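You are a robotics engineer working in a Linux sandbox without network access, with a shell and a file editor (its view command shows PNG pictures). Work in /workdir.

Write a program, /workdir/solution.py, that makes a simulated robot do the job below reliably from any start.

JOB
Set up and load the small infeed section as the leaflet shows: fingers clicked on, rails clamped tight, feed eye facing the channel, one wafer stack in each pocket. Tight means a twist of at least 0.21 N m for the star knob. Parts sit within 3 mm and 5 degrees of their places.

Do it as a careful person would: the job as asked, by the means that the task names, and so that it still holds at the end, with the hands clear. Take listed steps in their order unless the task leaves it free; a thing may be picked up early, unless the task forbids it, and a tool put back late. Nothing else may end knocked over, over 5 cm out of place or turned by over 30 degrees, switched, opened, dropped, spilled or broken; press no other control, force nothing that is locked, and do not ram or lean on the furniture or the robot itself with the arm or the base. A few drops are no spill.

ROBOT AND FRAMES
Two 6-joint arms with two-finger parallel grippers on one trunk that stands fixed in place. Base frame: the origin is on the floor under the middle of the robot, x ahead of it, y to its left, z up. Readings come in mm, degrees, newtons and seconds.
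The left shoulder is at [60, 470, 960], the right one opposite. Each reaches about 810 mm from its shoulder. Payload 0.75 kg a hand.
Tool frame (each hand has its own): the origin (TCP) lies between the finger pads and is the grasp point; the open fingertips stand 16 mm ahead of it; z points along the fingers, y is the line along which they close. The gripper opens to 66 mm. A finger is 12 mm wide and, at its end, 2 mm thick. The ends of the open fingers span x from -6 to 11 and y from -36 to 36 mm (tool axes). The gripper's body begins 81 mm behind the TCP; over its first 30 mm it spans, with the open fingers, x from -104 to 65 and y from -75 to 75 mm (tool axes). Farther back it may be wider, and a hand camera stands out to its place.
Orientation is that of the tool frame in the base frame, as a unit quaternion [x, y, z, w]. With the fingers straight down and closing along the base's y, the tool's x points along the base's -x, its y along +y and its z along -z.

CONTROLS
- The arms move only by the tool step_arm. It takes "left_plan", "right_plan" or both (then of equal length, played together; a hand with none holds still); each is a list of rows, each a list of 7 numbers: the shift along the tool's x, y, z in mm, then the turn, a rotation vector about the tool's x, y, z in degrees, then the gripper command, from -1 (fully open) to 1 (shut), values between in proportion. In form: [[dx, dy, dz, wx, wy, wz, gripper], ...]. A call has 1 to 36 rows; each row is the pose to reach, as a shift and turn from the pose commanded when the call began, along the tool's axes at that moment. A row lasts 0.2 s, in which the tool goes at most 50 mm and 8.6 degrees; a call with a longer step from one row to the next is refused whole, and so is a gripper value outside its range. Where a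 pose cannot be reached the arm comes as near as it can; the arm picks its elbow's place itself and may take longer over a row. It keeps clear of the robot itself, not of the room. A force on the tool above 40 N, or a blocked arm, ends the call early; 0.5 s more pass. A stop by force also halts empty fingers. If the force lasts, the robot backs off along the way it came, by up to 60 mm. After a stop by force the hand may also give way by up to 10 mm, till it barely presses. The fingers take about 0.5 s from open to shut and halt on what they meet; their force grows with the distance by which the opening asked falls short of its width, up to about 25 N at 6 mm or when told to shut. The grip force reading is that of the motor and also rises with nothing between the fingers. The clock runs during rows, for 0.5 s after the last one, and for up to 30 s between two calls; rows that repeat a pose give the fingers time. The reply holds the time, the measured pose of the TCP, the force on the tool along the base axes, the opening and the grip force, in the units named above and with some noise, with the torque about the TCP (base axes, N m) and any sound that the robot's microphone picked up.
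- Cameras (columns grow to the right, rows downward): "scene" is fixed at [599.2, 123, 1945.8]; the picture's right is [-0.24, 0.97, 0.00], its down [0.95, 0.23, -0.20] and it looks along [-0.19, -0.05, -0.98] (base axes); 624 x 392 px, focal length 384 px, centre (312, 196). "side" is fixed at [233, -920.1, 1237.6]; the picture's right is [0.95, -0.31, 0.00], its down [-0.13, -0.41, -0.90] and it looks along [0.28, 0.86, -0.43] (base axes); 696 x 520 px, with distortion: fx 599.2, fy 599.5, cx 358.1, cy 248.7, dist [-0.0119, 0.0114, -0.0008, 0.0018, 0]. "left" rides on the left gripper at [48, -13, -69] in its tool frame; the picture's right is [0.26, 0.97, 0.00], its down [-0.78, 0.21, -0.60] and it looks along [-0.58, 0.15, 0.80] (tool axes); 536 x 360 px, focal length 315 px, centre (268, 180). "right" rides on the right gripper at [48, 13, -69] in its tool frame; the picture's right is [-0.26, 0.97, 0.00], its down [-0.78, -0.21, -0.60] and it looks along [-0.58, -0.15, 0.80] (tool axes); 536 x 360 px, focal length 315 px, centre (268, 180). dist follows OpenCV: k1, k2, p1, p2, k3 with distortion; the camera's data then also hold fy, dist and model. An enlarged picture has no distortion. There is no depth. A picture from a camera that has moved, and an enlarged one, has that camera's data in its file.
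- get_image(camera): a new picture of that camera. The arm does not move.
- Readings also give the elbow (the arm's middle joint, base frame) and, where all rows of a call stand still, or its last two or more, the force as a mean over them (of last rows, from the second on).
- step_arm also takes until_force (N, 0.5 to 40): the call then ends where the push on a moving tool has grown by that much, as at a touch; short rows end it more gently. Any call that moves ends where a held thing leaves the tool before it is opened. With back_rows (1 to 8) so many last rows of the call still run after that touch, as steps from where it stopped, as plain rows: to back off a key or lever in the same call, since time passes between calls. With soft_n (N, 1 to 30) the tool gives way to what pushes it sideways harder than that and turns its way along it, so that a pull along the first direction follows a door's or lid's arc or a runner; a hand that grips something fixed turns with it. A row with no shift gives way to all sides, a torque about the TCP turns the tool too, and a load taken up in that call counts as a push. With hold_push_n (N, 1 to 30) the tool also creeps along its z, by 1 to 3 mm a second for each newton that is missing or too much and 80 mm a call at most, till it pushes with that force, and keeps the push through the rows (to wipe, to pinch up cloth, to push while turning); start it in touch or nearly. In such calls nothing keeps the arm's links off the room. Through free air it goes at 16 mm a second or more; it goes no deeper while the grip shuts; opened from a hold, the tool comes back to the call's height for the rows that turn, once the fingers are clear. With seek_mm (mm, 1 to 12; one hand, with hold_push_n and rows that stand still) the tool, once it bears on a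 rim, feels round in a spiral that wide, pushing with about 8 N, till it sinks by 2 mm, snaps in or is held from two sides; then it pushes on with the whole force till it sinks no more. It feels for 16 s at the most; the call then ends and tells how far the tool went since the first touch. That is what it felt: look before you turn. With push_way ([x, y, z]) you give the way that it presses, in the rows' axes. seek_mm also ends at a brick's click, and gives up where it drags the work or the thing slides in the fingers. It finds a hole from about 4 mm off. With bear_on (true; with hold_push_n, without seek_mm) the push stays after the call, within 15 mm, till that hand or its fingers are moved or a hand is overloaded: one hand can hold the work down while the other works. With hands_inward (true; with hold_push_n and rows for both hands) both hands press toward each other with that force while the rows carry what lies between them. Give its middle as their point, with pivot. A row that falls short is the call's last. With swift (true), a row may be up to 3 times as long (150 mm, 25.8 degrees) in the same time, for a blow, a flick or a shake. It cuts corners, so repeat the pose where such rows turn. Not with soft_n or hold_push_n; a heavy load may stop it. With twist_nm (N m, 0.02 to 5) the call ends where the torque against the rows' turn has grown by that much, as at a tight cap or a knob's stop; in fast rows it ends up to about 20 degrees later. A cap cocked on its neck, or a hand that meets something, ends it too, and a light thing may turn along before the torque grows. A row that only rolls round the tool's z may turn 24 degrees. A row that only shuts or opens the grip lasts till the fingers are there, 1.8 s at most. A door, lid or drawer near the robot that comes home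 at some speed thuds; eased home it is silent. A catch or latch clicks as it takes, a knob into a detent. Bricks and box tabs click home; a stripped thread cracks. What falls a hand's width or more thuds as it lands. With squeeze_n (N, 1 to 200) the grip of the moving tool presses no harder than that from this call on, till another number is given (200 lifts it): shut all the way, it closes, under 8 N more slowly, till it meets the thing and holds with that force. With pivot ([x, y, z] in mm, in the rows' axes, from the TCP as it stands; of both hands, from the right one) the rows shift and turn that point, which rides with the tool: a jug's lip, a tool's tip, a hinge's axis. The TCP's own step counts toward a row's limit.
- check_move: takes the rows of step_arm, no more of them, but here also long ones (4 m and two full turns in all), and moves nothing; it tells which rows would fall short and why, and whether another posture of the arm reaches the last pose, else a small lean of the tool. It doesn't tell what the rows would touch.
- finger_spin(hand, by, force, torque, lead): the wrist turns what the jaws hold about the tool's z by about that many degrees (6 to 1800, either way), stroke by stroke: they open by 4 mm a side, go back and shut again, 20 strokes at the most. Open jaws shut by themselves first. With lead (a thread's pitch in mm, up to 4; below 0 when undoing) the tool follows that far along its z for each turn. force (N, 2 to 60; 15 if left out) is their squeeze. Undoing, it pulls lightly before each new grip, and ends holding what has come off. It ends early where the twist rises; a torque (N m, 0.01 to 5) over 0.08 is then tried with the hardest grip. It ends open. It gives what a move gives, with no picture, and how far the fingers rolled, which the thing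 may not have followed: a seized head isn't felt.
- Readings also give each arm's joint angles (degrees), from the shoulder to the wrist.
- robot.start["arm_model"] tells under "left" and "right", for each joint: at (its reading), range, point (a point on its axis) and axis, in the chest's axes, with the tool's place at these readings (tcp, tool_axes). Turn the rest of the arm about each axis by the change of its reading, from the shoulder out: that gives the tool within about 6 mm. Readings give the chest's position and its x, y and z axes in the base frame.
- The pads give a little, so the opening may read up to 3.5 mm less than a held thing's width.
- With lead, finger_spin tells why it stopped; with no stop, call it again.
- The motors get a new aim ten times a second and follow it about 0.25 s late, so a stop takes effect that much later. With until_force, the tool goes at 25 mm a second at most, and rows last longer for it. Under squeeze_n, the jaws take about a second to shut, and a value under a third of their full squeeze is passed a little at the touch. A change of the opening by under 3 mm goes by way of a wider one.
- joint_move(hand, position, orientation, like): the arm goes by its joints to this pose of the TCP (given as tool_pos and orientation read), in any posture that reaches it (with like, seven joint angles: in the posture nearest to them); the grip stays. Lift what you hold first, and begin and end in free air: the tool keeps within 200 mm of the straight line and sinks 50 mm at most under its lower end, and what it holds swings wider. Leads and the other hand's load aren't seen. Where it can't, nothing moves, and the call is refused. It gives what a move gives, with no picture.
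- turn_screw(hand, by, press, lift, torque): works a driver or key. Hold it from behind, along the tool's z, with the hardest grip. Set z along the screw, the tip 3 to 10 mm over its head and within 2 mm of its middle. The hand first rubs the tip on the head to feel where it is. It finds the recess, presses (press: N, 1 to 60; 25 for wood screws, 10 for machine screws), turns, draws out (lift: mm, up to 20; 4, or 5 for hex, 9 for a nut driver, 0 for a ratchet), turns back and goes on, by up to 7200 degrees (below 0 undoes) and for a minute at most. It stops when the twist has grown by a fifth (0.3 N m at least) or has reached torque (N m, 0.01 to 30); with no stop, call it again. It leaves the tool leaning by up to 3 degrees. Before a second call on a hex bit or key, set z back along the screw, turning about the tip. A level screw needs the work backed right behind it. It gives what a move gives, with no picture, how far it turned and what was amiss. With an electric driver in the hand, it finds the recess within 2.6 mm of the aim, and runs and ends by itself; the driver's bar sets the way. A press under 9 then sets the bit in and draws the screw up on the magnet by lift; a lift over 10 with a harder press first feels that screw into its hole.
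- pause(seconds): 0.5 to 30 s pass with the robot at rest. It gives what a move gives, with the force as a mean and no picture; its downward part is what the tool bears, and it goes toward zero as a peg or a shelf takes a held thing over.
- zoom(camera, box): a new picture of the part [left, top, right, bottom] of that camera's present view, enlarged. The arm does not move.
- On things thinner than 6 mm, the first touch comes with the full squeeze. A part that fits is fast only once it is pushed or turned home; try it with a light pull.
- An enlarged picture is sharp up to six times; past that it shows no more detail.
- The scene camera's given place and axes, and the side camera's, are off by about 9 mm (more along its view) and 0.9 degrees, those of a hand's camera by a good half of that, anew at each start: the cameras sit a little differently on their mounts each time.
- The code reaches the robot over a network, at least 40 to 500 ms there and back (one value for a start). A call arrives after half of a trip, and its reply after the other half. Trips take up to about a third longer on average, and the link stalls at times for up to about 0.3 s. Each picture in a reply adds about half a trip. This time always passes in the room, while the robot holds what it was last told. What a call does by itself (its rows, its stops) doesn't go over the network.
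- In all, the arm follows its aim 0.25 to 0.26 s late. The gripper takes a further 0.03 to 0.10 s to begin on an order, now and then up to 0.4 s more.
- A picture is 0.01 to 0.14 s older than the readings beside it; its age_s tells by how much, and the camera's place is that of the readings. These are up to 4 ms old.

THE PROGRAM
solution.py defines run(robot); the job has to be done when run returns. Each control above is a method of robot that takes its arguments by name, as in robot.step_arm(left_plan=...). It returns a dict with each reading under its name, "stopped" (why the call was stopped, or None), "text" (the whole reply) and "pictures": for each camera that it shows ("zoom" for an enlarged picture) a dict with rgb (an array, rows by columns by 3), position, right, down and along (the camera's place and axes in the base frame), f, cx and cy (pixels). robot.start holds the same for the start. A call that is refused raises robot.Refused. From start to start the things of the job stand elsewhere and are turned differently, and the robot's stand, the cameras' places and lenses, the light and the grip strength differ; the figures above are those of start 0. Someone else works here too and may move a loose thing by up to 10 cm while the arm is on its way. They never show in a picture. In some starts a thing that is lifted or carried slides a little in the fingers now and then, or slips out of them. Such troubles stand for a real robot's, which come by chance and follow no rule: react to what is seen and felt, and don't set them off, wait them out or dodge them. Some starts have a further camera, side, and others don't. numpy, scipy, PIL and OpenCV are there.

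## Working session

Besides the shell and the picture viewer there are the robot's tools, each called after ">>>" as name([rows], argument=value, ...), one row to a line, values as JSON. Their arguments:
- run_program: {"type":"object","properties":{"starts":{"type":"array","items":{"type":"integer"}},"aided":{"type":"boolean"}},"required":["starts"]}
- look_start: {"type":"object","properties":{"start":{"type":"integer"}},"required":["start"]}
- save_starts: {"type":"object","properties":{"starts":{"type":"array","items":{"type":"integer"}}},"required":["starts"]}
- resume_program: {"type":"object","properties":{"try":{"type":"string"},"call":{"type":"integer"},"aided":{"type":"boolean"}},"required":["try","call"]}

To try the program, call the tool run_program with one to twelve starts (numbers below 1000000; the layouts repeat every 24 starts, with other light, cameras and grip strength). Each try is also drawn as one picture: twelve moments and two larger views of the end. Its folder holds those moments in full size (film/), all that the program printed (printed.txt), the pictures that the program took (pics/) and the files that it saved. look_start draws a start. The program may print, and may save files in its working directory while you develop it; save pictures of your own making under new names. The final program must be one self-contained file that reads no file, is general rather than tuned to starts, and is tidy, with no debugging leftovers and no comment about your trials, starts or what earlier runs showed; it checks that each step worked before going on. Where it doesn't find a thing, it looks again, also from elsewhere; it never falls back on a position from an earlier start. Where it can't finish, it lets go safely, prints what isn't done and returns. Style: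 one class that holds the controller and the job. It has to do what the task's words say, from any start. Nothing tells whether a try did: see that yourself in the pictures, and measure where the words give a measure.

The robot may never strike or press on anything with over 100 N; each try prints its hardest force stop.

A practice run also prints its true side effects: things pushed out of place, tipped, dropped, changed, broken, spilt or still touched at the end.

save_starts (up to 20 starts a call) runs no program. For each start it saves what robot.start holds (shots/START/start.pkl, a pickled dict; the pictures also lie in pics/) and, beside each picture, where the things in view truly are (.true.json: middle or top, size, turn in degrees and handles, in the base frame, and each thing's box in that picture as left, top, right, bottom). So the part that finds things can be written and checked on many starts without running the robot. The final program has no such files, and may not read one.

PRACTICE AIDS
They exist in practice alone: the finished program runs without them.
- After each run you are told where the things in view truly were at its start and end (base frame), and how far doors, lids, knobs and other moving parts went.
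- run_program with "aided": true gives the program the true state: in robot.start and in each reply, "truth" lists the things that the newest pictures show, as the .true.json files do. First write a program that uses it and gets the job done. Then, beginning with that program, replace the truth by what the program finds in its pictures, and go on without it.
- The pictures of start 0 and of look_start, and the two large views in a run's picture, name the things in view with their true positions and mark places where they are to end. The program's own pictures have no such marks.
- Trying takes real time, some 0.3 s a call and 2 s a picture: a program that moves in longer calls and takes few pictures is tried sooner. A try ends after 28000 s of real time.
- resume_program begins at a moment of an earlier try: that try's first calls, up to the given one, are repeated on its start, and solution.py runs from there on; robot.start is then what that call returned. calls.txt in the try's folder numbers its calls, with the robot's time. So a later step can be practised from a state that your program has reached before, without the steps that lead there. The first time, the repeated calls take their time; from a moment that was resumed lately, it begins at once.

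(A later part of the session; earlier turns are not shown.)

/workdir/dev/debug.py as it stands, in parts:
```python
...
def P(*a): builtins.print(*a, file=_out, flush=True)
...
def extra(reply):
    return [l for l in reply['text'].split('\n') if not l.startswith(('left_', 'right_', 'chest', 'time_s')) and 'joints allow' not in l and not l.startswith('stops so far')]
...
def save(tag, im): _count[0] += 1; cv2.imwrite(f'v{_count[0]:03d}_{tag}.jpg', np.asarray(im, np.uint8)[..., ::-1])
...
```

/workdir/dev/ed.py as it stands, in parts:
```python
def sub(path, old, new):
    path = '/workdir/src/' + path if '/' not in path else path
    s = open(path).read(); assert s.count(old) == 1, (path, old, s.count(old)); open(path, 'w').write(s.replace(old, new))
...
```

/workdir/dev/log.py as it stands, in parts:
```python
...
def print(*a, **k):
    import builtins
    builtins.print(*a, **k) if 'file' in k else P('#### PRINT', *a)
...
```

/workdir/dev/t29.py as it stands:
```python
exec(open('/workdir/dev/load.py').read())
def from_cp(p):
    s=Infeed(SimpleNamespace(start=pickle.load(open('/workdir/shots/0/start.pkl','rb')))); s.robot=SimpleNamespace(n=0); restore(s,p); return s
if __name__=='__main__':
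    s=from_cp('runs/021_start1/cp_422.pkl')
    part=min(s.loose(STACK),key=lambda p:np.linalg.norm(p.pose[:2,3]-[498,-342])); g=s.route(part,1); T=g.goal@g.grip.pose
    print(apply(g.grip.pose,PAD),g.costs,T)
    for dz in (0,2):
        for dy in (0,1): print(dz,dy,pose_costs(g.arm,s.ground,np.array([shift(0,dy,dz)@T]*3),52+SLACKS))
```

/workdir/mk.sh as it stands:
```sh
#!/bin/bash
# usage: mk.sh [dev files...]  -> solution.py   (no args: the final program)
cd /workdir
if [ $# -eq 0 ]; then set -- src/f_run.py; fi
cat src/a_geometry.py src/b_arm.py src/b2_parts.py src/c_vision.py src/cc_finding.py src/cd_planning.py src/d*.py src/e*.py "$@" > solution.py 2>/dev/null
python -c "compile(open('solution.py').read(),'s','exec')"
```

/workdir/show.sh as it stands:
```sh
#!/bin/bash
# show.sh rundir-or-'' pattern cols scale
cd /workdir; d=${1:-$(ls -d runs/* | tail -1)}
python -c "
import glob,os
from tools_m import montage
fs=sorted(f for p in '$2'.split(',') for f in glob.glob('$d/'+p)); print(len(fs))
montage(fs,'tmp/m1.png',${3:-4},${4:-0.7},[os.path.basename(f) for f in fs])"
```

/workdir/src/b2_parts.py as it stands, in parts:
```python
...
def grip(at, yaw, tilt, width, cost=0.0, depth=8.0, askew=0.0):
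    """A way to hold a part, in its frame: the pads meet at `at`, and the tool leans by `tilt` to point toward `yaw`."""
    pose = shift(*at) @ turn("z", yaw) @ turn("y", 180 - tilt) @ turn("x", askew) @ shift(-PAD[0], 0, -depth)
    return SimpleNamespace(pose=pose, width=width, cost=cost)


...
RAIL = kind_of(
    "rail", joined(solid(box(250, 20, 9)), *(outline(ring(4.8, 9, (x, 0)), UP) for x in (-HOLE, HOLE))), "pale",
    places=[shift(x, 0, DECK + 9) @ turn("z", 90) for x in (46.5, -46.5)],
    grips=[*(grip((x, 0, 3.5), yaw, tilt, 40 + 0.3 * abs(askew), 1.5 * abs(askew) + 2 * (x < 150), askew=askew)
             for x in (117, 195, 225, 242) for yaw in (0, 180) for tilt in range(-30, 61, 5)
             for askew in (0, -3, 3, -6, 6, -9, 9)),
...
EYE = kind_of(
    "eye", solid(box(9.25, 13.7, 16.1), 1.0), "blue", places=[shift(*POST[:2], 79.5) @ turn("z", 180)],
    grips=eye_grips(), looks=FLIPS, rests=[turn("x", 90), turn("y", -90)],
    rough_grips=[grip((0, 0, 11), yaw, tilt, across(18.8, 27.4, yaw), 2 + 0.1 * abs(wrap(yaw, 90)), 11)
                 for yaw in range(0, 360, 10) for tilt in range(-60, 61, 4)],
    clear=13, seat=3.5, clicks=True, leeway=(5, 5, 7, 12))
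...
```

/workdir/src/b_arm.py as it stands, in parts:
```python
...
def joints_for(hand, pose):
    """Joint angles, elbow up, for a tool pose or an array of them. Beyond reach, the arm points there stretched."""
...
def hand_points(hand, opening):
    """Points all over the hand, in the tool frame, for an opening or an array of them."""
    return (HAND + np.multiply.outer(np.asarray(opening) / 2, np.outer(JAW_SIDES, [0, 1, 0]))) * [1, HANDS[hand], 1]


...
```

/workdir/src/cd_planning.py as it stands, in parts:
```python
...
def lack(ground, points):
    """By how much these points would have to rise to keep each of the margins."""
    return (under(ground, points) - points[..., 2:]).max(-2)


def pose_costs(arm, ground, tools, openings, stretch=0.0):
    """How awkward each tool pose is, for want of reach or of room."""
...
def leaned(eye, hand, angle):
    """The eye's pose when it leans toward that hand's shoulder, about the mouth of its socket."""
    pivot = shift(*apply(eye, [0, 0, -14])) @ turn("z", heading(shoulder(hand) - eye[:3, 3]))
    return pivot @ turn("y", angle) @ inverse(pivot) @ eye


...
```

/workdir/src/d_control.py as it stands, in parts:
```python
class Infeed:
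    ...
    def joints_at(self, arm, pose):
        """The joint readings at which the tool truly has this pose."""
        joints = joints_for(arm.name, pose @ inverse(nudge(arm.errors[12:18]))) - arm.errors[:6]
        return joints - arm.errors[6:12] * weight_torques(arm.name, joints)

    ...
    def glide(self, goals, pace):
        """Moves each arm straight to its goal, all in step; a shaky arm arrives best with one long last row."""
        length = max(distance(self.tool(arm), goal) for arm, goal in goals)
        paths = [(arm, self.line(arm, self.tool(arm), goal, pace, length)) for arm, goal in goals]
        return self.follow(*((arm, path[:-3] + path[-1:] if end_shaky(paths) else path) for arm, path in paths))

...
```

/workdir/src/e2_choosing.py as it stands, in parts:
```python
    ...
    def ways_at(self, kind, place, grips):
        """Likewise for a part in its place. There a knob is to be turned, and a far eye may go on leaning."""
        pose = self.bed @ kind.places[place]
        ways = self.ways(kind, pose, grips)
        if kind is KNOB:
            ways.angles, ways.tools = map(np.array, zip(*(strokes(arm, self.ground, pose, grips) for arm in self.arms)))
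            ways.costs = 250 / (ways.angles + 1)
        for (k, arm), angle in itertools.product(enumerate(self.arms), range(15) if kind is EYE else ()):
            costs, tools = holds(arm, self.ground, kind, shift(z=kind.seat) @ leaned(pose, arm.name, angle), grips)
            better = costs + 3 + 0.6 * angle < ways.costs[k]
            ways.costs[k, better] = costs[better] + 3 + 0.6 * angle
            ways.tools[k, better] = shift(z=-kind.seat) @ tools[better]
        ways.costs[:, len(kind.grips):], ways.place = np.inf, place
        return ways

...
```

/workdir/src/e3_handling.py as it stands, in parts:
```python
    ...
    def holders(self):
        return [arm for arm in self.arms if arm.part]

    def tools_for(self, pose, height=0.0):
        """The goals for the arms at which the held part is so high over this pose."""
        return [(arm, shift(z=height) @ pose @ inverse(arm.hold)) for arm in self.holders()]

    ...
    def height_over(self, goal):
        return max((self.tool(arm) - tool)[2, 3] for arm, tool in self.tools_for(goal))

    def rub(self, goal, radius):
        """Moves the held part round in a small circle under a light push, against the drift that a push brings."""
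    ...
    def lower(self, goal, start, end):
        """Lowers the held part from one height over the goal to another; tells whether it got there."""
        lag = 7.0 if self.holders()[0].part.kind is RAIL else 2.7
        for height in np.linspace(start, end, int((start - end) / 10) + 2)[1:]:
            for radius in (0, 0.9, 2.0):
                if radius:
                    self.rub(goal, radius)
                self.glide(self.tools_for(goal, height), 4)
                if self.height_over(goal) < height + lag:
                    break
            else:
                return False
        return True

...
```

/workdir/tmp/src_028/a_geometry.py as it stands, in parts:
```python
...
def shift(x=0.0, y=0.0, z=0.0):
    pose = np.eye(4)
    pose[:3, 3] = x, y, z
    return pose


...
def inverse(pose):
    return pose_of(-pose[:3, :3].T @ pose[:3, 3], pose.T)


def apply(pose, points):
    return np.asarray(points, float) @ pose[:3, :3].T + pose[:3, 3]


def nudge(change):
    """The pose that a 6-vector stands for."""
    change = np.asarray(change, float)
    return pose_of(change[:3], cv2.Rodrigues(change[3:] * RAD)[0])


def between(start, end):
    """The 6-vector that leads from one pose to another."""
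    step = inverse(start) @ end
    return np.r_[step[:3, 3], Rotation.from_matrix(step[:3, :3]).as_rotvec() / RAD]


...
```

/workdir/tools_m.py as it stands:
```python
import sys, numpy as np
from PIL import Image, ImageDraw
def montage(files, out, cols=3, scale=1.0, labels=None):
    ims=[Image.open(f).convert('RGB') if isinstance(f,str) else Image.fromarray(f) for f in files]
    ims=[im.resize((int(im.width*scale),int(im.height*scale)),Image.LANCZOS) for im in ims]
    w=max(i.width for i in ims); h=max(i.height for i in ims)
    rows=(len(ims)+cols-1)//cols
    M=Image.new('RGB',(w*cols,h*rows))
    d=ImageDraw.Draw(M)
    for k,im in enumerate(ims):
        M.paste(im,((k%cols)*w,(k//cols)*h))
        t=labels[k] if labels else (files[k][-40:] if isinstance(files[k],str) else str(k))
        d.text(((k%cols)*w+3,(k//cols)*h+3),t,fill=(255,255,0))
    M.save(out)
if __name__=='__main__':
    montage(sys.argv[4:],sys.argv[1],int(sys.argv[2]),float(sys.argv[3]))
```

View /workdir/tmp/m1.png

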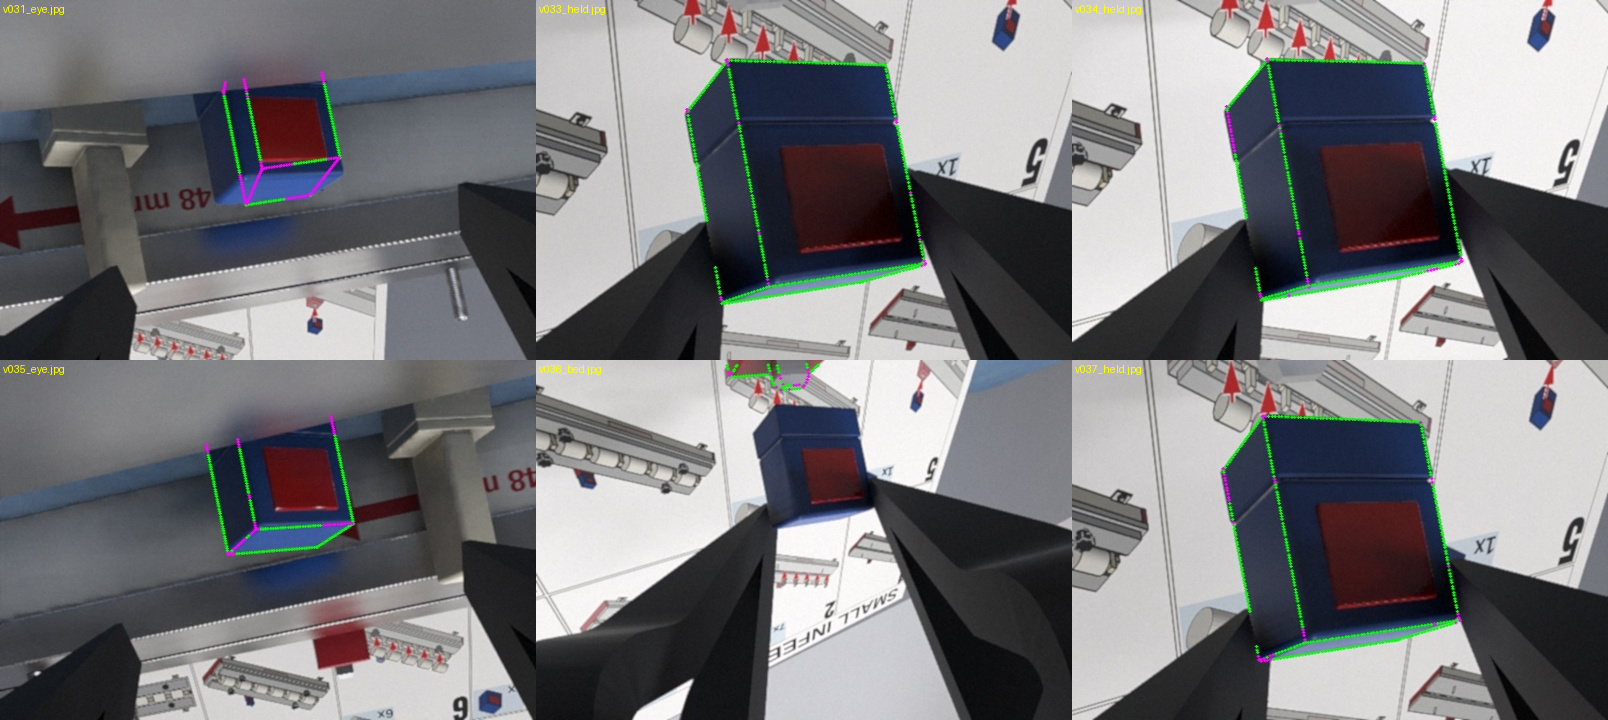

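```bash
cd /workdir && sed -n 155,168p runs/039_start24/calls.txt | cut -c1-420; sed -n 1,119p src/b_arm.py
```

```text
155 347.3 s step_arm
156 348.8 s step_arm
157 354.9 s step_arm
158 356.3 s pause
159 356.5 s get_image
160 358.1 s pause
161 358.3 s zoom
162 359.9 s step_arm
163 360.8 s step_arm
164 361.7 s step_arm
165 362.6 s step_arm
166 364.1 s step_arm
167 365.4 s step_arm
168 366.4 s joint_move
# ---------------------------------------------------------------------------- the arms

HANDS = {"left": -1, "right": 1}
JOINT_ENDS = np.array([[-174, -103, 3, -174, -104, -174], [174, 69.9, 177, 174, 124.5, 174]])
JOINT_LIMITS = np.array([[-170, -98, 20, -168, 4, -164], [170, 69.9, 172, 168, 123, 164]])  # within which moves are planned
JOINT_AXES = "zyyzyz"
LINKS = [shift(), shift(), shift(59.55, 0, 300), shift(z=300), shift(), shift(z=199.7)]
LINK_MASSES = [(0.0, (0, 0, 0)), (0.8, (10, 0, 200)), (0.32, (0, 0, 105)), (0.42, (0, 0, -50)), (0.12, (0, 0, 47)),
               (0.75, (-15, 0, -110))]
CAMERA_MOUNTS = {"left": nudge([47.9, -12.6, -69.4, -31.17, -23.99, 72.40]),
                 "right": nudge([47.6, 12.5, -70.1, -25.70, -33.37, 100.77])}
# Likely size of an arm's errors: its joints' zeros, their flex for each N m, the tool's pose, the camera's pose.
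ERROR_SIZES = np.r_[1.2, 1.2, 1.2, 3, 3, 3, 0.01, 0.04, 0.1, 0.4, 0.5, 0.3, [1.2] * 3, [0.6] * 3, 3, 3, 6, [0.4] * 3]
PAD = np.array([3.0, 0.0, 8.0])  # the point between the jaws at which they hold best
GIVE = np.array([0.3, 0.27, 0.22, 2.0, 0.8, 2.0])  # degrees by which each joint yields to 1 N m


def shoulder(hand):
    return np.array([60.0, -470.0 * HANDS[hand], 960.0])


def link_frames(hand, joints):
    """The frame of each link; the last one is the tool's."""
    frames = [shift(*shoulder(hand))]
    for link, axis, angle in zip(LINKS, JOINT_AXES, joints):
        frames.append(frames[-1] @ link @ turn(axis, angle * (HANDS[hand] if axis == "z" else 1)))
    return frames[1:]


def tool_pose(hand, joints):
    return link_frames(hand, joints)[-1]


def joints_for(hand, pose):
    """Joint angles, elbow up, for a tool pose or an array of them. Beyond reach, the arm points there stretched."""
    x, y, z = (pose[..., :3, 3] - LINKS[5][2, 3] * pose[..., :3, 2] - shoulder(hand)).T
    upper, fore, crank = np.linalg.norm(LINKS[2][:3, 3]), LINKS[3][2, 3], np.arctan2(*LINKS[2][[0, 2], 3])
    bend = np.arccos(np.clip((x * x + y * y + z * z - upper ** 2 - fore ** 2) / (2 * upper * fore), -1, 0.993))
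    lean = np.arctan2(np.hypot(x, y), z) - np.arctan2(fore * np.sin(bend), upper + fore * np.cos(bend))
    swing, pitch = np.arctan2(y, x), lean + bend
    east, north, up = (pose[..., k, :3].T for k in range(3))
    out, side = np.cos(swing) * east + np.sin(swing) * north, np.cos(swing) * north - np.sin(swing) * east
    front, along = np.cos(pitch) * out - np.sin(pitch) * up, np.sin(pitch) * out + np.cos(pitch) * up
    return np.array([HANDS[hand] * swing, lean - crank, bend + crank, HANDS[hand] * np.arctan2(side[2], front[2]),
                     np.arccos(np.clip(along[2], -1, 1)), HANDS[hand] * np.arctan2(along[1], -along[0])]).T / RAD


def joint_room(joints):
    """How far the joints are from their nearest limit."""
    return np.minimum(joints - JOINT_LIMITS[0], JOINT_LIMITS[1] - joints).min(-1)


def shakiness(joints):
    """From 0 to 1: near full stretch, the elbow comes to rest a little differently after each move."""
    return np.clip((52 - joints[..., 2]) / 32, 0, 1) ** 2


def end_shaky(paths):
    return any(shakiness(path[-1]) > 0.06 for _, path in paths)


def joint_lines(hand, frames):
    axes = [HANDS[hand] * frame[:3, 2] if axis == "z" else frame[:3, 1] for frame, axis in zip(frames, JOINT_AXES)]
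    return np.array([frame[:3, 3] for frame in frames]), np.array(axes)


def joint_rates(hand, joints):
    """The tool's shift and turn, in base axes, for one degree of each joint."""
    frames = link_frames(hand, joints)
    origins, axes = joint_lines(hand, frames)
    return np.r_[np.cross(axes, frames[-1][:3, 3] - origins).T * RAD, axes.T]


def weight_torques(hand, joints):
    frames = link_frames(hand, joints)
    origins, axes = joint_lines(hand, frames)
    masses = np.array([mass for mass, _ in LINK_MASSES])[:, None]
    moments = masses * [apply(frame, middle) for frame, (_, middle) in zip(frames, LINK_MASSES)]
    levers = np.cumsum(moments[::-1], 0)[::-1] - np.cumsum(masses[::-1], 0)[::-1] * origins
    return (axes * np.cross(levers, -9.81e-3 * UP)).sum(1)


def dead_band(hand, joints):
    """A joint rests anywhere in a band round its command: the band's middle (the sag) and its half width."""
    torques = weight_torques(hand, joints)
    return (torques * [0, 0.184, 0.1, 0.7, 0.33, 0],
            np.array([0.13, 0.5 + 0.085 * abs(torques[1]), 0.37, 0.17, 0.24, 0.17]))


def jaw_lines(opening):
    """The jaws' edges that the hand's own camera sees, in the tool frame."""
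    lines = ([[-17, 4.25, -28], [-1.5, -0.05, 14.9], [8.2, 0.07, 15.15]], [[8.2, 1.8, 15.15], [16.95, 20.55, -28]],
             [[-7.1, 4.3, -28], [2, 1.85, -2.5], [7.1, 4.3, -28]])
    return joined(*(outline((np.array(line) + [0, opening / 2, 0]) * [1, side, 1], -UP, False)
                    for line in lines for side in (-1, 1)))


def jaw_bodies(opening):
    blade = np.r_[rectangle((-1.5, 8.2), (0, 1.8), 15.2), rectangle((-17, 18), (4.2, 20.6), -28),
                  rectangle((-29, 21), (7.3, 26), -60)]
    knuckle = drum(10, 5, 27, (17.5, -47), 12)[:, [0, 2, 1]]
    return [(body + [0, opening / 2, 0]) * [1, side, 1] for body in (blade, knuckle) for side in (-1, 1)]


def hand_points(hand, opening):
    """Points all over the hand, in the tool frame, for an opening or an array of them."""
    return (HAND + np.multiply.outer(np.asarray(opening) / 2, np.outer(JAW_SIDES, [0, 1, 0]))) * [1, HANDS[hand], 1]


JAW = np.r_[skin(jaw_bodies(0)[1::2], 9),
            skin([np.r_[rectangle((-1.5, 8.2), (0, 1.8), 15.2), rectangle((-7, 11.6), (1.5, 8.4), 0)]], 5),
            np.linspace([[3, 1.8, 15.2]] * 3, [[x, 20.6, -28] for x in (-8, 0.5, 9)], 8)[2:].reshape(-1, 3)]
PALM = skin([box((-28, 21), 75, (-96, -72)), box((-36, 16), 36, (-140, -96)), drum(35, -235, -140, count=8),
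             apply(CAMERA_MOUNTS["right"], box(11.5, 8, (-17, -1.5))),
             apply(shift(-81, 0, -114.5) @ turn("y", 25), box(23, 22, 14))], 12)
HAND = np.r_[JAW, JAW * [1, -1, 1], PALM]
JAW_SIDES = np.repeat([1, -1, 0], [len(JAW), len(JAW), len(PALM)])
```

```bash
cd /workdir && cat > dev/x6.py <<'E'

def run(robot):
    def show(r): P(r['time_s'], r['right_tool_pos'], r['right_joint angles'], r['right_force'], r['right_opening'], r['stopped'], extra(r)[-2:])
    show(robot.start)
    save('a', robot.get_image(camera='right')['pictures']['right']['rgb'])
    for k in range(3):
        show(robot.pause(seconds=1))
    save('b', robot.get_image(camera='right')['pictures']['right']['rgb'])
E
./mk.sh dev/debug.py dev/x6.py
```

```text
(no output)
```

>>> resume_program(try="039_start24", call=164, aided=true)

```text
start 24: the program ran to its end; ended at 367 s after 5 calls; force stops 0; side effects: clip eye is still touched; picture: runs/040_start24/film.png
truly, at the start (base frame, mm): short guide rail middle [377.0, -34.0, 749.0], turned -94.0 degrees; short guide rail middle [459.0, 10.0, 749.0], turned -90.0 degrees; small wafer stack middle [578.0, -315.0, 764.0], turned -43.0 degrees; small wafer stack middle [478.0, -369.0, 764.0], turned 111.0 degrees; small wafer stack middle [448.0, -478.0, 764.0], turned -47.0 degrees; small wafer stack middle [405.0, -347.0, 764.0], turned -89.0 degrees; small wafer stack middle [774.0, -312.0, 764.0], turned -152.0 degrees; small wafer stack middle [673.0, -373.0, 764.0], turned -14.0 degrees; pusher finger middle [655.0, 353.0, 764.0], turned -80.0 degrees; pusher finger middle [517.0, 495.0, 764.0], turned 12.0 degrees; pusher finger middle [747.0, 413.0, 764.0], turned 25.0 degrees; pusher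 finger middle [694.0, 295.0, 764.0], turned 61.0 degrees; pusher finger middle [378.0, 474.0, 764.0], turned -145.0 degrees; pusher finger middle [387.0, 337.0, 764.0], turned 129.0 degrees; pusher finger middle [520.0, 16.0, 764.0], turned 68.0 degrees; star knob middle [373.0, 389.0, 753.0], turned 138.0 degrees
truly, at the end (base frame, mm): short guide rail middle [377.0, -34.0, 749.0], turned -94.0 degrees; short guide rail middle [459.0, 10.0, 749.0], turned -90.0 degrees; small wafer stack middle [578.0, -315.0, 764.0], turned -43.0 degrees; small wafer stack middle [478.0, -369.0, 764.0], turned 111.0 degrees; small wafer stack middle [448.0, -478.0, 764.0], turned -47.0 degrees; small wafer stack middle [405.0, -347.0, 764.0], turned -89.0 degrees; small wafer stack middle [774.0, -312.0, 764.0], turned -152.0 degrees; small wafer stack middle [673.0, -373.0, 764.0], turned -14.0 degrees; pusher finger middle [655.0, 353.0, 764.0], turned -80.0 degrees; pusher finger middle [517.0, 495.0, 764.0], turned 12.0 degrees; pusher finger middle [747.0, 413.0, 764.0], turned 25.0 degrees; pusher finger middle [694.0, 295.0, 764.0], turned 61.0 degrees; pusher finger middle [378.0, 474.0, 764.0], turned -145.0 degrees; pusher finger middle [387.0, 337.0, 764.0], turned 129.0 degrees; pusher finger middle [520.0, 16.0, 764.0], turned 68.0 degrees; star knob middle [373.0, 389.0, 753.0], turned 138.0 degrees
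```

```bash
cd /workdir; cat runs/040_start24/out.txt | cut -c1-300; ./show.sh runs/040_start24 'v00*' 2 1
```

```text
361.7 [685.4, -20.4, 850.8] [35.9, 68.8, 0.0, 34.7, -3.3, 14.0, 6.1] [15.7, 13.0, -8.6] 32.5 None []
363.6 [685.5, -20.2, 851.7] [35.9, 68.7, 0.0, 34.7, -3.3, 14.0, 6.1] [13.4, 9.6, -8.6] 32.5 None []
365.3 [685.4, -20.0, 852.3] [35.9, 68.7, 0.0, 34.7, -3.3, 14.1, 6.1] [12.4, 10.1, -7.3] 32.5 None []
367.0 [685.1, -20.0, 852.9] [36.0, 68.6, 0.0, 34.7, -3.3, 14.1, 6.1] [12.0, 9.2, -6.9] 32.5 None []
2
```

View /workdir/tmp/m1.png

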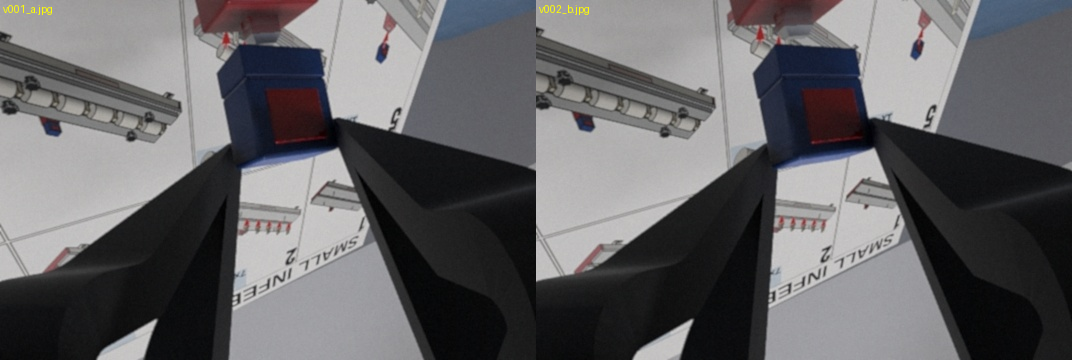

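>>> resume_program(try="039_start24", call=165, aided=true)

```text
start 24: the program ran to its end; ended at 368 s after 5 calls; force stops 0; side effects: clip eye is still touched; picture: runs/041_start24/film.png
truly, at the start (base frame, mm): short guide rail middle [377.0, -34.0, 749.0], turned -94.0 degrees; short guide rail middle [459.0, 10.0, 749.0], turned -90.0 degrees; small wafer stack middle [578.0, -315.0, 764.0], turned -43.0 degrees; small wafer stack middle [478.0, -369.0, 764.0], turned 111.0 degrees; small wafer stack middle [448.0, -478.0, 764.0], turned -47.0 degrees; small wafer stack middle [405.0, -347.0, 764.0], turned -89.0 degrees; small wafer stack middle [774.0, -312.0, 764.0], turned -152.0 degrees; small wafer stack middle [673.0, -373.0, 764.0], turned -14.0 degrees; pusher finger middle [655.0, 353.0, 764.0], turned -80.0 degrees; pusher finger middle [517.0, 495.0, 764.0], turned 12.0 degrees; pusher finger middle [747.0, 413.0, 764.0], turned 25.0 degrees; pusher finger middle [694.0, 295.0, 764.0], turned 61.0 degrees; pusher finger middle [378.0, 474.0, 764.0], turned -145.0 degrees; pusher finger middle [387.0, 337.0, 764.0], turned 129.0 degrees; pusher finger middle [520.0, 16.0, 764.0], turned 68.0 degrees; star knob middle [373.0, 389.0, 753.0], turned 138.0 degrees
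truly, at the end (base frame, mm): short guide rail middle [377.0, -34.0, 749.0], turned -94.0 degrees; short guide rail middle [459.0, 10.0, 749.0], turned -90.0 degrees; small wafer stack middle [578.0, -315.0, 764.0], turned -43.0 degrees; small wafer stack middle [478.0, -369.0, 764.0], turned 111.0 degrees; small wafer stack middle [448.0, -478.0, 764.0], turned -47.0 degrees; small wafer stack middle [405.0, -347.0, 764.0], turned -89.0 degrees; small wafer stack middle [774.0, -312.0, 764.0], turned -152.0 degrees; small wafer stack middle [673.0, -373.0, 764.0], turned -14.0 degrees; pusher finger middle [655.0, 353.0, 764.0], turned -80.0 degrees; pusher finger middle [517.0, 495.0, 764.0], turned 12.0 degrees; pusher finger middle [747.0, 413.0, 764.0], turned 25.0 degrees; pusher finger middle [694.0, 295.0, 764.0], turned 61.0 degrees; pusher finger middle [378.0, 474.0, 764.0], turned -145.0 degrees; pusher finger middle [387.0, 337.0, 764.0], turned 129.0 degrees; pusher finger middle [520.0, 16.0, 764.0], turned 68.0 degrees; star knob middle [373.0, 389.0, 753.0], turned 138.0 degrees
```

```bash
cd /workdir; cat runs/041_start24/out.txt | cut -c1-300; ./show.sh runs/041_start24 'v00*' 2 1
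```

```text
362.6 [684.4, -18.8, 853.3] [36.1, 68.5, 0.0, 35.1, -4.3, 13.6, 7.3] [18.4, 14.2, -7.0] 32.5 None []
364.5 [684.5, -18.5, 854.4] [36.1, 68.4, 0.0, 35.1, -4.3, 13.6, 7.4] [16.9, 12.1, -6.0] 32.5 None []
366.2 [684.2, -18.3, 855.1] [36.2, 68.3, 0.0, 35.1, -4.3, 13.6, 7.4] [15.3, 12.3, -5.7] 32.5 None []
367.8 [684.2, -18.1, 855.7] [36.2, 68.3, 0.0, 35.1, -4.3, 13.6, 7.4] [14.6, 10.5, -5.6] 32.5 None []
2
```

View /workdir/tmp/m1.png

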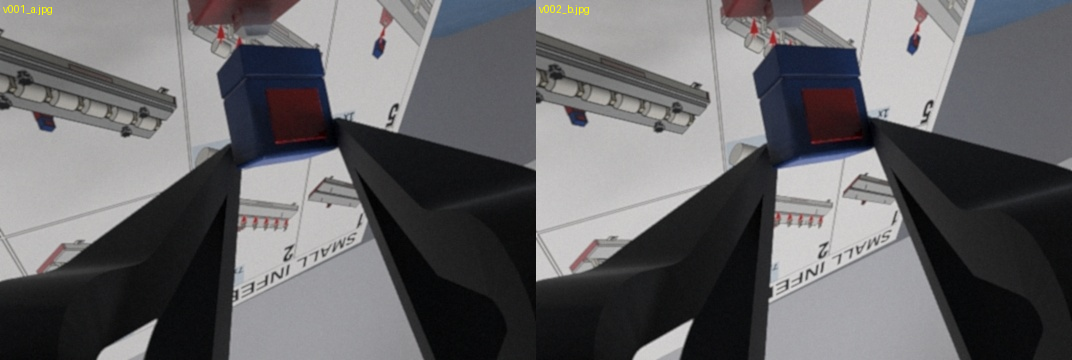

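```bash
cd /workdir && cat > dev/t47.py <<'E'
exec(open('/workdir/dev/t32.py').read().split("\nif __name")[0])
for cp in ('runs/039_start29/cp_121.pkl','runs/039_start24/cp_139.pkl'):
    s=from_cp(cp); arm=s.holders()[0]; home=s.bed@EYE.places[0]
    print(cp, arm.errors[:6], between(inverse(arm.grip.pose),arm.hold), arm.errors[6:12])
    for ang in (6,8,10,12,14,16,18):
        T=shift(z=EYE.seat)@leaned(home,arm.name,ang)@inverse(arm.hold)
        j=joints_for(arm.name, T @ inverse(nudge(arm.errors[12:18]))) - arm.errors[:6]
        print(ang, j.round(1), s.joints_at(arm,T).round(1), pose_costs(arm,s.ground,T[None],39.2),pose_costs(arm,s.ground,T[None],39.2,0.7), lack(s.ground,apply(T,hand_points(arm.name,39.2))).round(1))
E
python dev/t47.py
```

```text
runs/039_start29/cp_121.pkl [-0.69 -0.18 -0.35  2.93 -0.61 -2.27] [ 0.51  0.54 -0.61 -0.28 -0.06 -0.21] [ 0.    0.02 -0.    0.23 -0.18  0.03]
6 [37.2 75.9 18.4 -4.5 30.6  4.1] [37.2 75.7 18.4 -4.5 30.8  4.1] [inf] [inf] [-16.2 -14.8 -14.1 -12.7 -10.    2.2]
8 [37.2 76.5 18.4 -4.6 28.   4.2] [37.2 76.3 18.4 -4.6 28.2  4.2] [inf] [inf] [-12.8 -11.4 -10.7  -9.3  -6.1   6.2]
10 [37.2 73.6 25.4 -5.1 21.9  4.7] [37.2 73.4 25.4 -5.1 22.   4.7] [inf] [inf] [-9.4 -8.  -7.3 -5.9 -2.2 10.1]
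12 [37.2 71.4 31.1 -5.8 16.4  5.5] [37.2 71.2 31.1 -5.8 16.5  5.5] [inf] [inf] [-6.  -4.6 -3.9 -2.5  1.7 14.1]
14 [37.2 70.1 35.2 -7.1 11.6  6.8] [37.2 69.9 35.2 -7.1 11.8  6.8] [inf] [11.19] [-25.4  -1.2  -0.5   0.9   3.   18.1]
16 [37.2 69.2 38.4 -9.7  7.3  9.5] [37.2 69.  38.4 -9.7  7.5  9.5] [21.54] [20.51] [-22.2   2.2   2.9   4.3   6.4  22.1]
18 [ 37.2  68.6  41.  -19.7   3.4  19.5] [ 37.2  68.4  41.1 -19.7   3.5  19.5] [inf] [24.43] [-19.    5.7   6.4   7.8   9.9  26.1]
runs/039_start24/cp_139.pkl [ 0.56  0.07  0.16 -0.84 -1.23 -2.56] [-0.14  0.04  3.31  0.1  -2.28 -0.83] [ 0.    0.01 -0.03 -0.17 -0.11 -0.01]
6 [36.1 76.4 18.7 -1.7 27.5  4.3] [36.1 76.2 18.8 -1.7 27.6  4.3] [inf] [inf] [-8.5 -7.1 -6.4 -5.  -1.8 10.3]
8 [36.1 73.  26.9 -2.5 20.8  5.2] [36.1 72.8 27.  -2.5 20.9  5.2] [inf] [inf] [-5.2 -3.8 -3.1 -1.7  2.1 14.3]
10 [36.1 71.2 31.8 -3.7 15.7  6.4] [36.1 71.  31.9 -3.7 15.7  6.4] [inf] [inf] [-4.2 -0.4  0.3  1.7  6.  18.2]
12 [36.1 70.  35.5 -5.8 11.2  8.5] [36.1 69.9 35.6 -5.8 11.2  8.5] [inf] [24.5] [-0.8  3.   3.7  5.1 10.  22.2]
14 [ 36.1  69.3  38.4 -10.6   7.   13.3] [ 36.1  69.1  38.6 -10.6   7.1  13.3] [58.17] [57.14] [ 2.6  6.4  7.1  8.5 13.9 26.2]
16 [ 36.1  68.8  40.8 -32.1   3.4  34.9] [ 36.1  68.6  41.  -32.1   3.4  34.9] [inf] [108.74] [ 5.9  9.9 10.6 12.  17.9 30.2]
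18 [  36.1   68.5   42.8 -148.3    3.5  151.1] [  36.1   68.4   42.9 -148.3    3.4  151.1] [inf] [160.27] [ 9.3 13.3 14.  15.4 21.8 34.2]
```

```bash
cd /workdir && cat > tmp/e.py <<'E'
exec(open('/workdir/dev/ed.py').read())
sub('e2_choosing.py', "range(15) if kind is EYE", "range(18) if kind is EYE")
sub('e3_handling.py', """            for radius in (0, 0.9, 2.0):
                if radius:
                    self.rub(goal, radius)
                self.glide(self.tools_for(goal, height), 4)
                if self.height_over(goal) < height + lag:
                    break
            else:
                return False
""", """            for radius in (0, 0.9, 0, 2.0, 0):
                if radius:
                    self.rub(goal, radius)
                else:
                    self.glide(self.tools_for(goal, height), 4)
                if self.height_over(goal) < height + lag and (not radius or kind is EYE):
                    break
            else:
                return False
""")
sub('e3_handling.py', """        lag = 7.0 if self.holders()[0].part.kind is RAIL else 2.7
""", """        kind = self.holders()[0].part.kind
        lag = 7.0 if kind is RAIL else 2.7
""")
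E
python tmp/e.py
cat src/a_geometry.py; sed -n 1,100p src/c_vision.py; awk 'length>120{print FILENAME": "FNR": "length}' src/*.py
```

```text
"""Sets up and loads the small infeed section with two soft arms and their hand cameras.

Lengths are in mm and angles in degrees. A pose is a 4 x 4 matrix; a small change of a pose is a
6-vector (shift, rotation vector) in that pose's own axes.
"""
import copy
import functools
import itertools
import re
from types import SimpleNamespace

import cv2
import numpy as np
from scipy.optimize import linear_sum_assignment
from scipy.spatial import ConvexHull
from scipy.spatial.transform import Rotation

RAD = np.pi / 180
UP = np.array([0.0, 0.0, 1.0])


# ---------------------------------------------------------------------------- poses

def unit(v):
    return v / np.maximum(np.linalg.norm(v, axis=-1, keepdims=True), 1e-9)


def wrap(angle, period=360.0):
    return (angle + period / 2) % period - period / 2


def shift(x=0.0, y=0.0, z=0.0):
    pose = np.eye(4)
    pose[:3, 3] = x, y, z
    return pose


def turn(axis, angle):
    i, j = {"x": (1, 2), "y": (2, 0), "z": (0, 1)}[axis]
    pose = np.eye(4)
    pose[i, i] = pose[j, j] = np.cos(angle * RAD)
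    pose[j, i] = np.sin(angle * RAD)
    pose[i, j] = -pose[j, i]
    return pose


def pose_of(position, axes):
    pose = shift(*position)
    pose[:3, :3] = axes[:3, :3]
    return pose


def lifted(pose, height):
    return shift(z=height - pose[2, 3]) @ pose


def inverse(pose):
    return pose_of(-pose[:3, :3].T @ pose[:3, 3], pose.T)


def apply(pose, points):
    return np.asarray(points, float) @ pose[:3, :3].T + pose[:3, 3]


def nudge(change):
    """The pose that a 6-vector stands for."""
    change = np.asarray(change, float)
    return pose_of(change[:3], cv2.Rodrigues(change[3:] * RAD)[0])


def between(start, end):
    """The 6-vector that leads from one pose to another."""
    step = inverse(start) @ end
    return np.r_[step[:3, 3], Rotation.from_matrix(step[:3, :3]).as_rotvec() / RAD]


def distance(start, end):
    """How far apart two poses are, with a degree counted as 4 mm."""
    move = between(start, end)
    return max(np.linalg.norm(move[:3]), 4 * np.linalg.norm(move[3:]))


def adjoint(pose):
    """Maps a small change in the axes of `pose` to the same change in its parent's axes."""
    matrix = np.zeros((6, 6))
    matrix[:3, :3] = matrix[3:, 3:] = pose[:3, :3]
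    matrix[:3, 3:] = np.cross(pose[:3, 3], pose[:3, :3].T).T * RAD
    return matrix


def spread(mm, degrees, about=None):
    """Covariance of a pose; `about` is the frame, seen from that pose, in which it is given."""
    cov = np.diag(np.r_[np.broadcast_to(mm, 3), np.broadcast_to(degrees, 3)] ** 2.0)
    return cov if about is None else adjoint(about) @ cov @ adjoint(about).T


def heading(vector):
    return np.arctan2(vector[1], vector[0]) / RAD


def angle_between(a, b):
    return np.arccos(np.clip(unit(a) @ unit(b), -1, 1)) / RAD


def is_near(pose, others):
    return any(np.linalg.norm(between(pose, other)) < 60 for other in others)


def nearest(poses, pose):
    """That one of the poses which is turned most like this one."""
    return max(poses, key=lambda other: (other[:3, :3] * pose[:3, :3]).sum())


# ---------------------------------------------------------------------------- shapes

def box(x, y, z):
    """Corners of a box; each side is a (low, high) pair or a half length."""
    spans = [(-side, side) if np.isscalar(side) else side for side in (x, y, z)]
    return np.array(list(itertools.product(*spans)), float)


def ring(radius, z, centre=(0, 0), count=24):
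    angles = np.arange(count) * 2 * np.pi / count
    return np.c_[centre[0] + radius * np.cos(angles), centre[1] + radius * np.sin(angles), np.full(count, z)]


def drum(radius, low, high, centre=(0, 0), count=24):
    return np.r_[ring(radius, low, centre, count), ring(radius, high, centre, count)]


def solid(corners, bevel=0.0, creases=True, drawn=True, rough=0.2):
    """A convex body, true to about `rough` mm.

    An edge is a row: both ends, both faces' normals, its bevel, and 1 if it shows as a crease.
    """
    hull = ConvexHull(corners)
    edges = []
    for face, others in enumerate(hull.neighbors if drawn else []):
        for corner, other in enumerate(others):
            normals = hull.equations[[face, other], :3]
            fold = angle_between(*normals)
            if other > face and fold > 1:
                ends = corners[np.delete(hull.simplices[face], corner)]
                edges.append(np.r_[ends.ravel(), normals.ravel(), bevel, creases and fold > 40])
    return SimpleNamespace(edges=np.reshape(edges, (-1, 14)), corners=[corners], rough=rough,
                           planes=[np.unique(hull.equations.round(5), axis=0)])


def outline(points, normal, closed=True):
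    """A line that shows on a face with this normal."""
    pairs = zip(points, np.roll(points, -1, 0) if closed else points[1:])
    edges = np.array([np.r_[a, b, normal, normal, 0, 1] for a, b in pairs])
    return SimpleNamespace(edges=edges, corners=[], planes=[], rough=0.2)


def rectangle(x, y, z):
    return box(x, y, (z, z))[[0, 2, 6, 4]]


def joined(*shapes):
    return SimpleNamespace(edges=np.concatenate([s.edges for s in shapes]), rough=max(s.rough for s in shapes),
                           corners=[c for s in shapes for c in s.corners],
                           planes=[p for s in shapes for p in s.planes])


def placed(shape, pose):
    edges, axes = shape.edges.copy(), pose[:3, :3]
    edges[:, :12] = (edges[:, :12].reshape(-1, 3) @ axes.T).reshape(-1, 12)
    edges[:, :6] += np.tile(pose[:3, 3], 2)
    return SimpleNamespace(edges=edges, corners=[apply(pose, c) for c in shape.corners], rough=shape.rough,
                           planes=[p @ inverse(pose) for p in shape.planes])


def skin(bodies, step):
    """Points about `step` apart along the edges of convex bodies, given by their corners."""
    edges = np.concatenate([solid(corners).edges for corners in bodies])
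    points = np.concatenate([edges[:, :3], edges[:, 3:6], *(
        np.linspace(e[:3], e[3:6], int(np.linalg.norm(e[3:6] - e[:3]) / step) + 2) for e in edges)])
    return points[np.unique(np.rint(points / (0.35 * step)), axis=0, return_index=True)[1]]


# ---------------------------------------------------------------------------- fitting shapes to pictures

def view_of(picture):
    """A picture made ready for fitting; `read` is the camera's pose as reported."""
    rgb = np.asarray(picture["rgb"], np.float32)
    tone = cv2.GaussianBlur(np.log(rgb + 25), (0, 0), 1.0)
    du, dv = (cv2.Sobel(tone, -1, a, b, scale=1 / 8) for a, b in ((1, 0), (0, 1)))
    grain = float(np.quantile(np.sqrt((du ** 2 + dv ** 2).sum(-1))[::4, ::4], 0.4))
    axes = np.c_[picture["right"], picture["down"], picture["along"]]
    return SimpleNamespace(rgb=rgb, slope=np.dstack([du, dv]), faint=max(2.5 * grain, 0.008), f=picture["f"],
                           centre=np.array([picture["cx"], picture["cy"]]) - 0.5, size=np.array(rgb.shape[1::-1]),
                           read=pose_of(picture["position"], Rotation.from_matrix(axes).as_matrix()),
                           covered=np.zeros(rgb.shape[:2], np.uint8), maps={})


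def pixels(view, points):
    """Pixels of points given in the camera's axes."""
    return view.centre + view.f * points[..., :2] / np.maximum(points[..., 2:], 1.0)


def lookup(image, uv, outside=0):
    """The image's values at the pixels nearest to uv."""
    u, v = np.rint(np.clip(uv[..., 0], -1, 1e4)).astype(int), np.rint(np.clip(uv[..., 1], -1, 1e4)).astype(int)
    inside = (u >= 0) & (v >= 0) & (u < image.shape[1]) & (v < image.shape[0])
    return np.where(inside, image[v * inside, u * inside], outside)


def hidden(points, eye, bodies):
    """Which points lie behind one of the convex bodies, seen from the eye."""
    result = np.zeros(len(points), bool)
    for planes in bodies:
        start = planes[:, :3] @ eye + planes[:, 3] + 0.15
        rate = (points - eye) @ planes[:, :3].T
        crossing = -start / np.where(abs(rate) < 1e-9, 1e-9, rate)
        enters = np.where(rate <= -1e-9, crossing, 0).max(1)
        leaves = np.where(rate > -1e-9, crossing, 1).min(1)
        result |= enters < np.minimum(leaves, 1)
    return result


def edge_points(view, shape, pose, screens=(), most=400, whole=False):
    """Points on the shape's edges that should show (with `whole`, also outside the picture), in the shape's axes.

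    With them come the edges' directions and, for points on the outline, the directions away from the shape.
    """
    eye = inverse(pose)[:3, 3]
    e = shape.edges
    first, second = (((eye - e[:, :3]) * e[:, k:k + 3]).sum(1) > 0 for k in (6, 9))
    shows = (first != second) | (first & (e[:, 13] > 0))
    e, rim = e[shows], (first != second)[shows]
    length = np.linalg.norm(e[:, 3:6] - e[:, :3], axis=1)
    pieces = np.ceil(length / max(0.2, length.sum() / (3 * most if whole else 8000))).astype(int)
    index = np.repeat(np.arange(len(e)), pieces)
    along = (np.arange(len(index)) - np.repeat(np.cumsum(pieces) - pieces, pieces) + 0.5) / pieces[index]
    step = e[index, 3:6] - e[index, :3]
    points = e[index, :3] + step * along[:, None]
    extent = 10 * (length / pieces)[index]
    if not whole:
        seen = apply(pose, points)
        uv = pixels(view, seen)
        extent = np.linalg.norm(pixels(view, apply(pose, points + step / pieces[index, None])) - uv, axis=1)
        extent *= (seen[:, 2] > 15) & (uv > 3).all(1) & (uv < view.size - 4).all(1) & (lookup(view.covered, uv) == 0)
    extent *= np.minimum(1, 60 / length[index]) ** 0.6
    marks = np.cumsum(extent) // max(2.5, extent.sum() / most)
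    chosen = np.flatnonzero(np.diff(marks, prepend=0))
    chosen = chosen[~hidden(points[chosen], eye, [*shape.planes, *(p @ pose for p in screens)])]
    points, index, way = points[chosen], index[chosen], unit(step[chosen])
    corner = e[index, 6:9] + e[index, 9:12]
    outward = unit(np.cross(way, points - eye))
    outward *= (np.sign((outward * corner).sum(1)) * rim[index])[:, None]
    return points + e[index, 12:13] * (np.where(rim[index, None], outward, unit(corner)) - corner), way, outward


def edge_lines(view, pose, points, way):
    """Pixels and picture normals of edge points, and how each moves along its normal as the pose changes."""
    seen = apply(pose, points)
    uv = pixels(view, seen)
    normal = unit(pixels(view, apply(pose, points + 0.1 * way)) - uv)[:, ::-1] * [1, -1]
    pull = np.c_[normal * view.f, -(normal * (uv - view.centre)).sum(1)] / seen[:, 2:] @ pose[:3, :3]
    return uv, normal, np.c_[pull, np.cross(points, pull) * RAD]


def nearest_edges(view, uv, normal, reach):
    """Distance along each normal to the likeliest edge within reach, and that edge's strength from 0 to 1."""
    steps = np.arange(-int(reach) - 2, int(reach) + 3, dtype=np.float32)
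    line = uv[:, None] + steps[:, None] * normal[:, None]
    side = (normal[:, ::-1] * [1, -1])[:, None]
    du = dv = 0
    for offset in (-1.5, 0, 1.5):
        at = (line + offset * side).astype(np.float32)
        du = du + cv2.remap(view.slope[..., :3], at, None, cv2.INTER_LINEAR) / 3
        dv = dv + cv2.remap(view.slope[..., 3:], at, None, cv2.INTER_LINEAR) / 3
    across = np.linalg.norm(du * normal[:, :1, None] + dv * normal[:, 1:, None], axis=-1)
    askew = np.linalg.norm(du * side[..., :1] + dv * side[..., 1:], axis=-1)
    before, here, after = across[:, :-2], across[:, 1:-1], across[:, 2:]
    peak = (here >= before) & (here > after) & (here > 0.8 * view.faint) & (here > 1.5 * askew[:, 1:-1])
    strength = peak * here / (here + 2 * view.faint) * (lookup(view.covered, line[:, 1:-1], 1) == 0)
    rows, best = np.arange(len(uv)), np.argmax(strength * np.exp(-(steps[1:-1] / reach) ** 2), axis=1)
    bend = (before + after - 2 * here)[rows, best]
    return steps[1:-1][best] + 0.5 * (before - after)[rows, best] / np.minimum(bend, -1e-9), strength[rows, best]
src/b2_parts.py: 16: 121
src/b2_parts.py: 93: 122
src/b2_parts.py: 140: 125
src/b_arm.py: 5: 124
src/cd_planning.py: 49: 121
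src/e1_survey.py: 144: 123
src/e1_survey.py: 173: 123
src/e3_handling.py: 261: 122
src/e4_job.py: 113: 121
```

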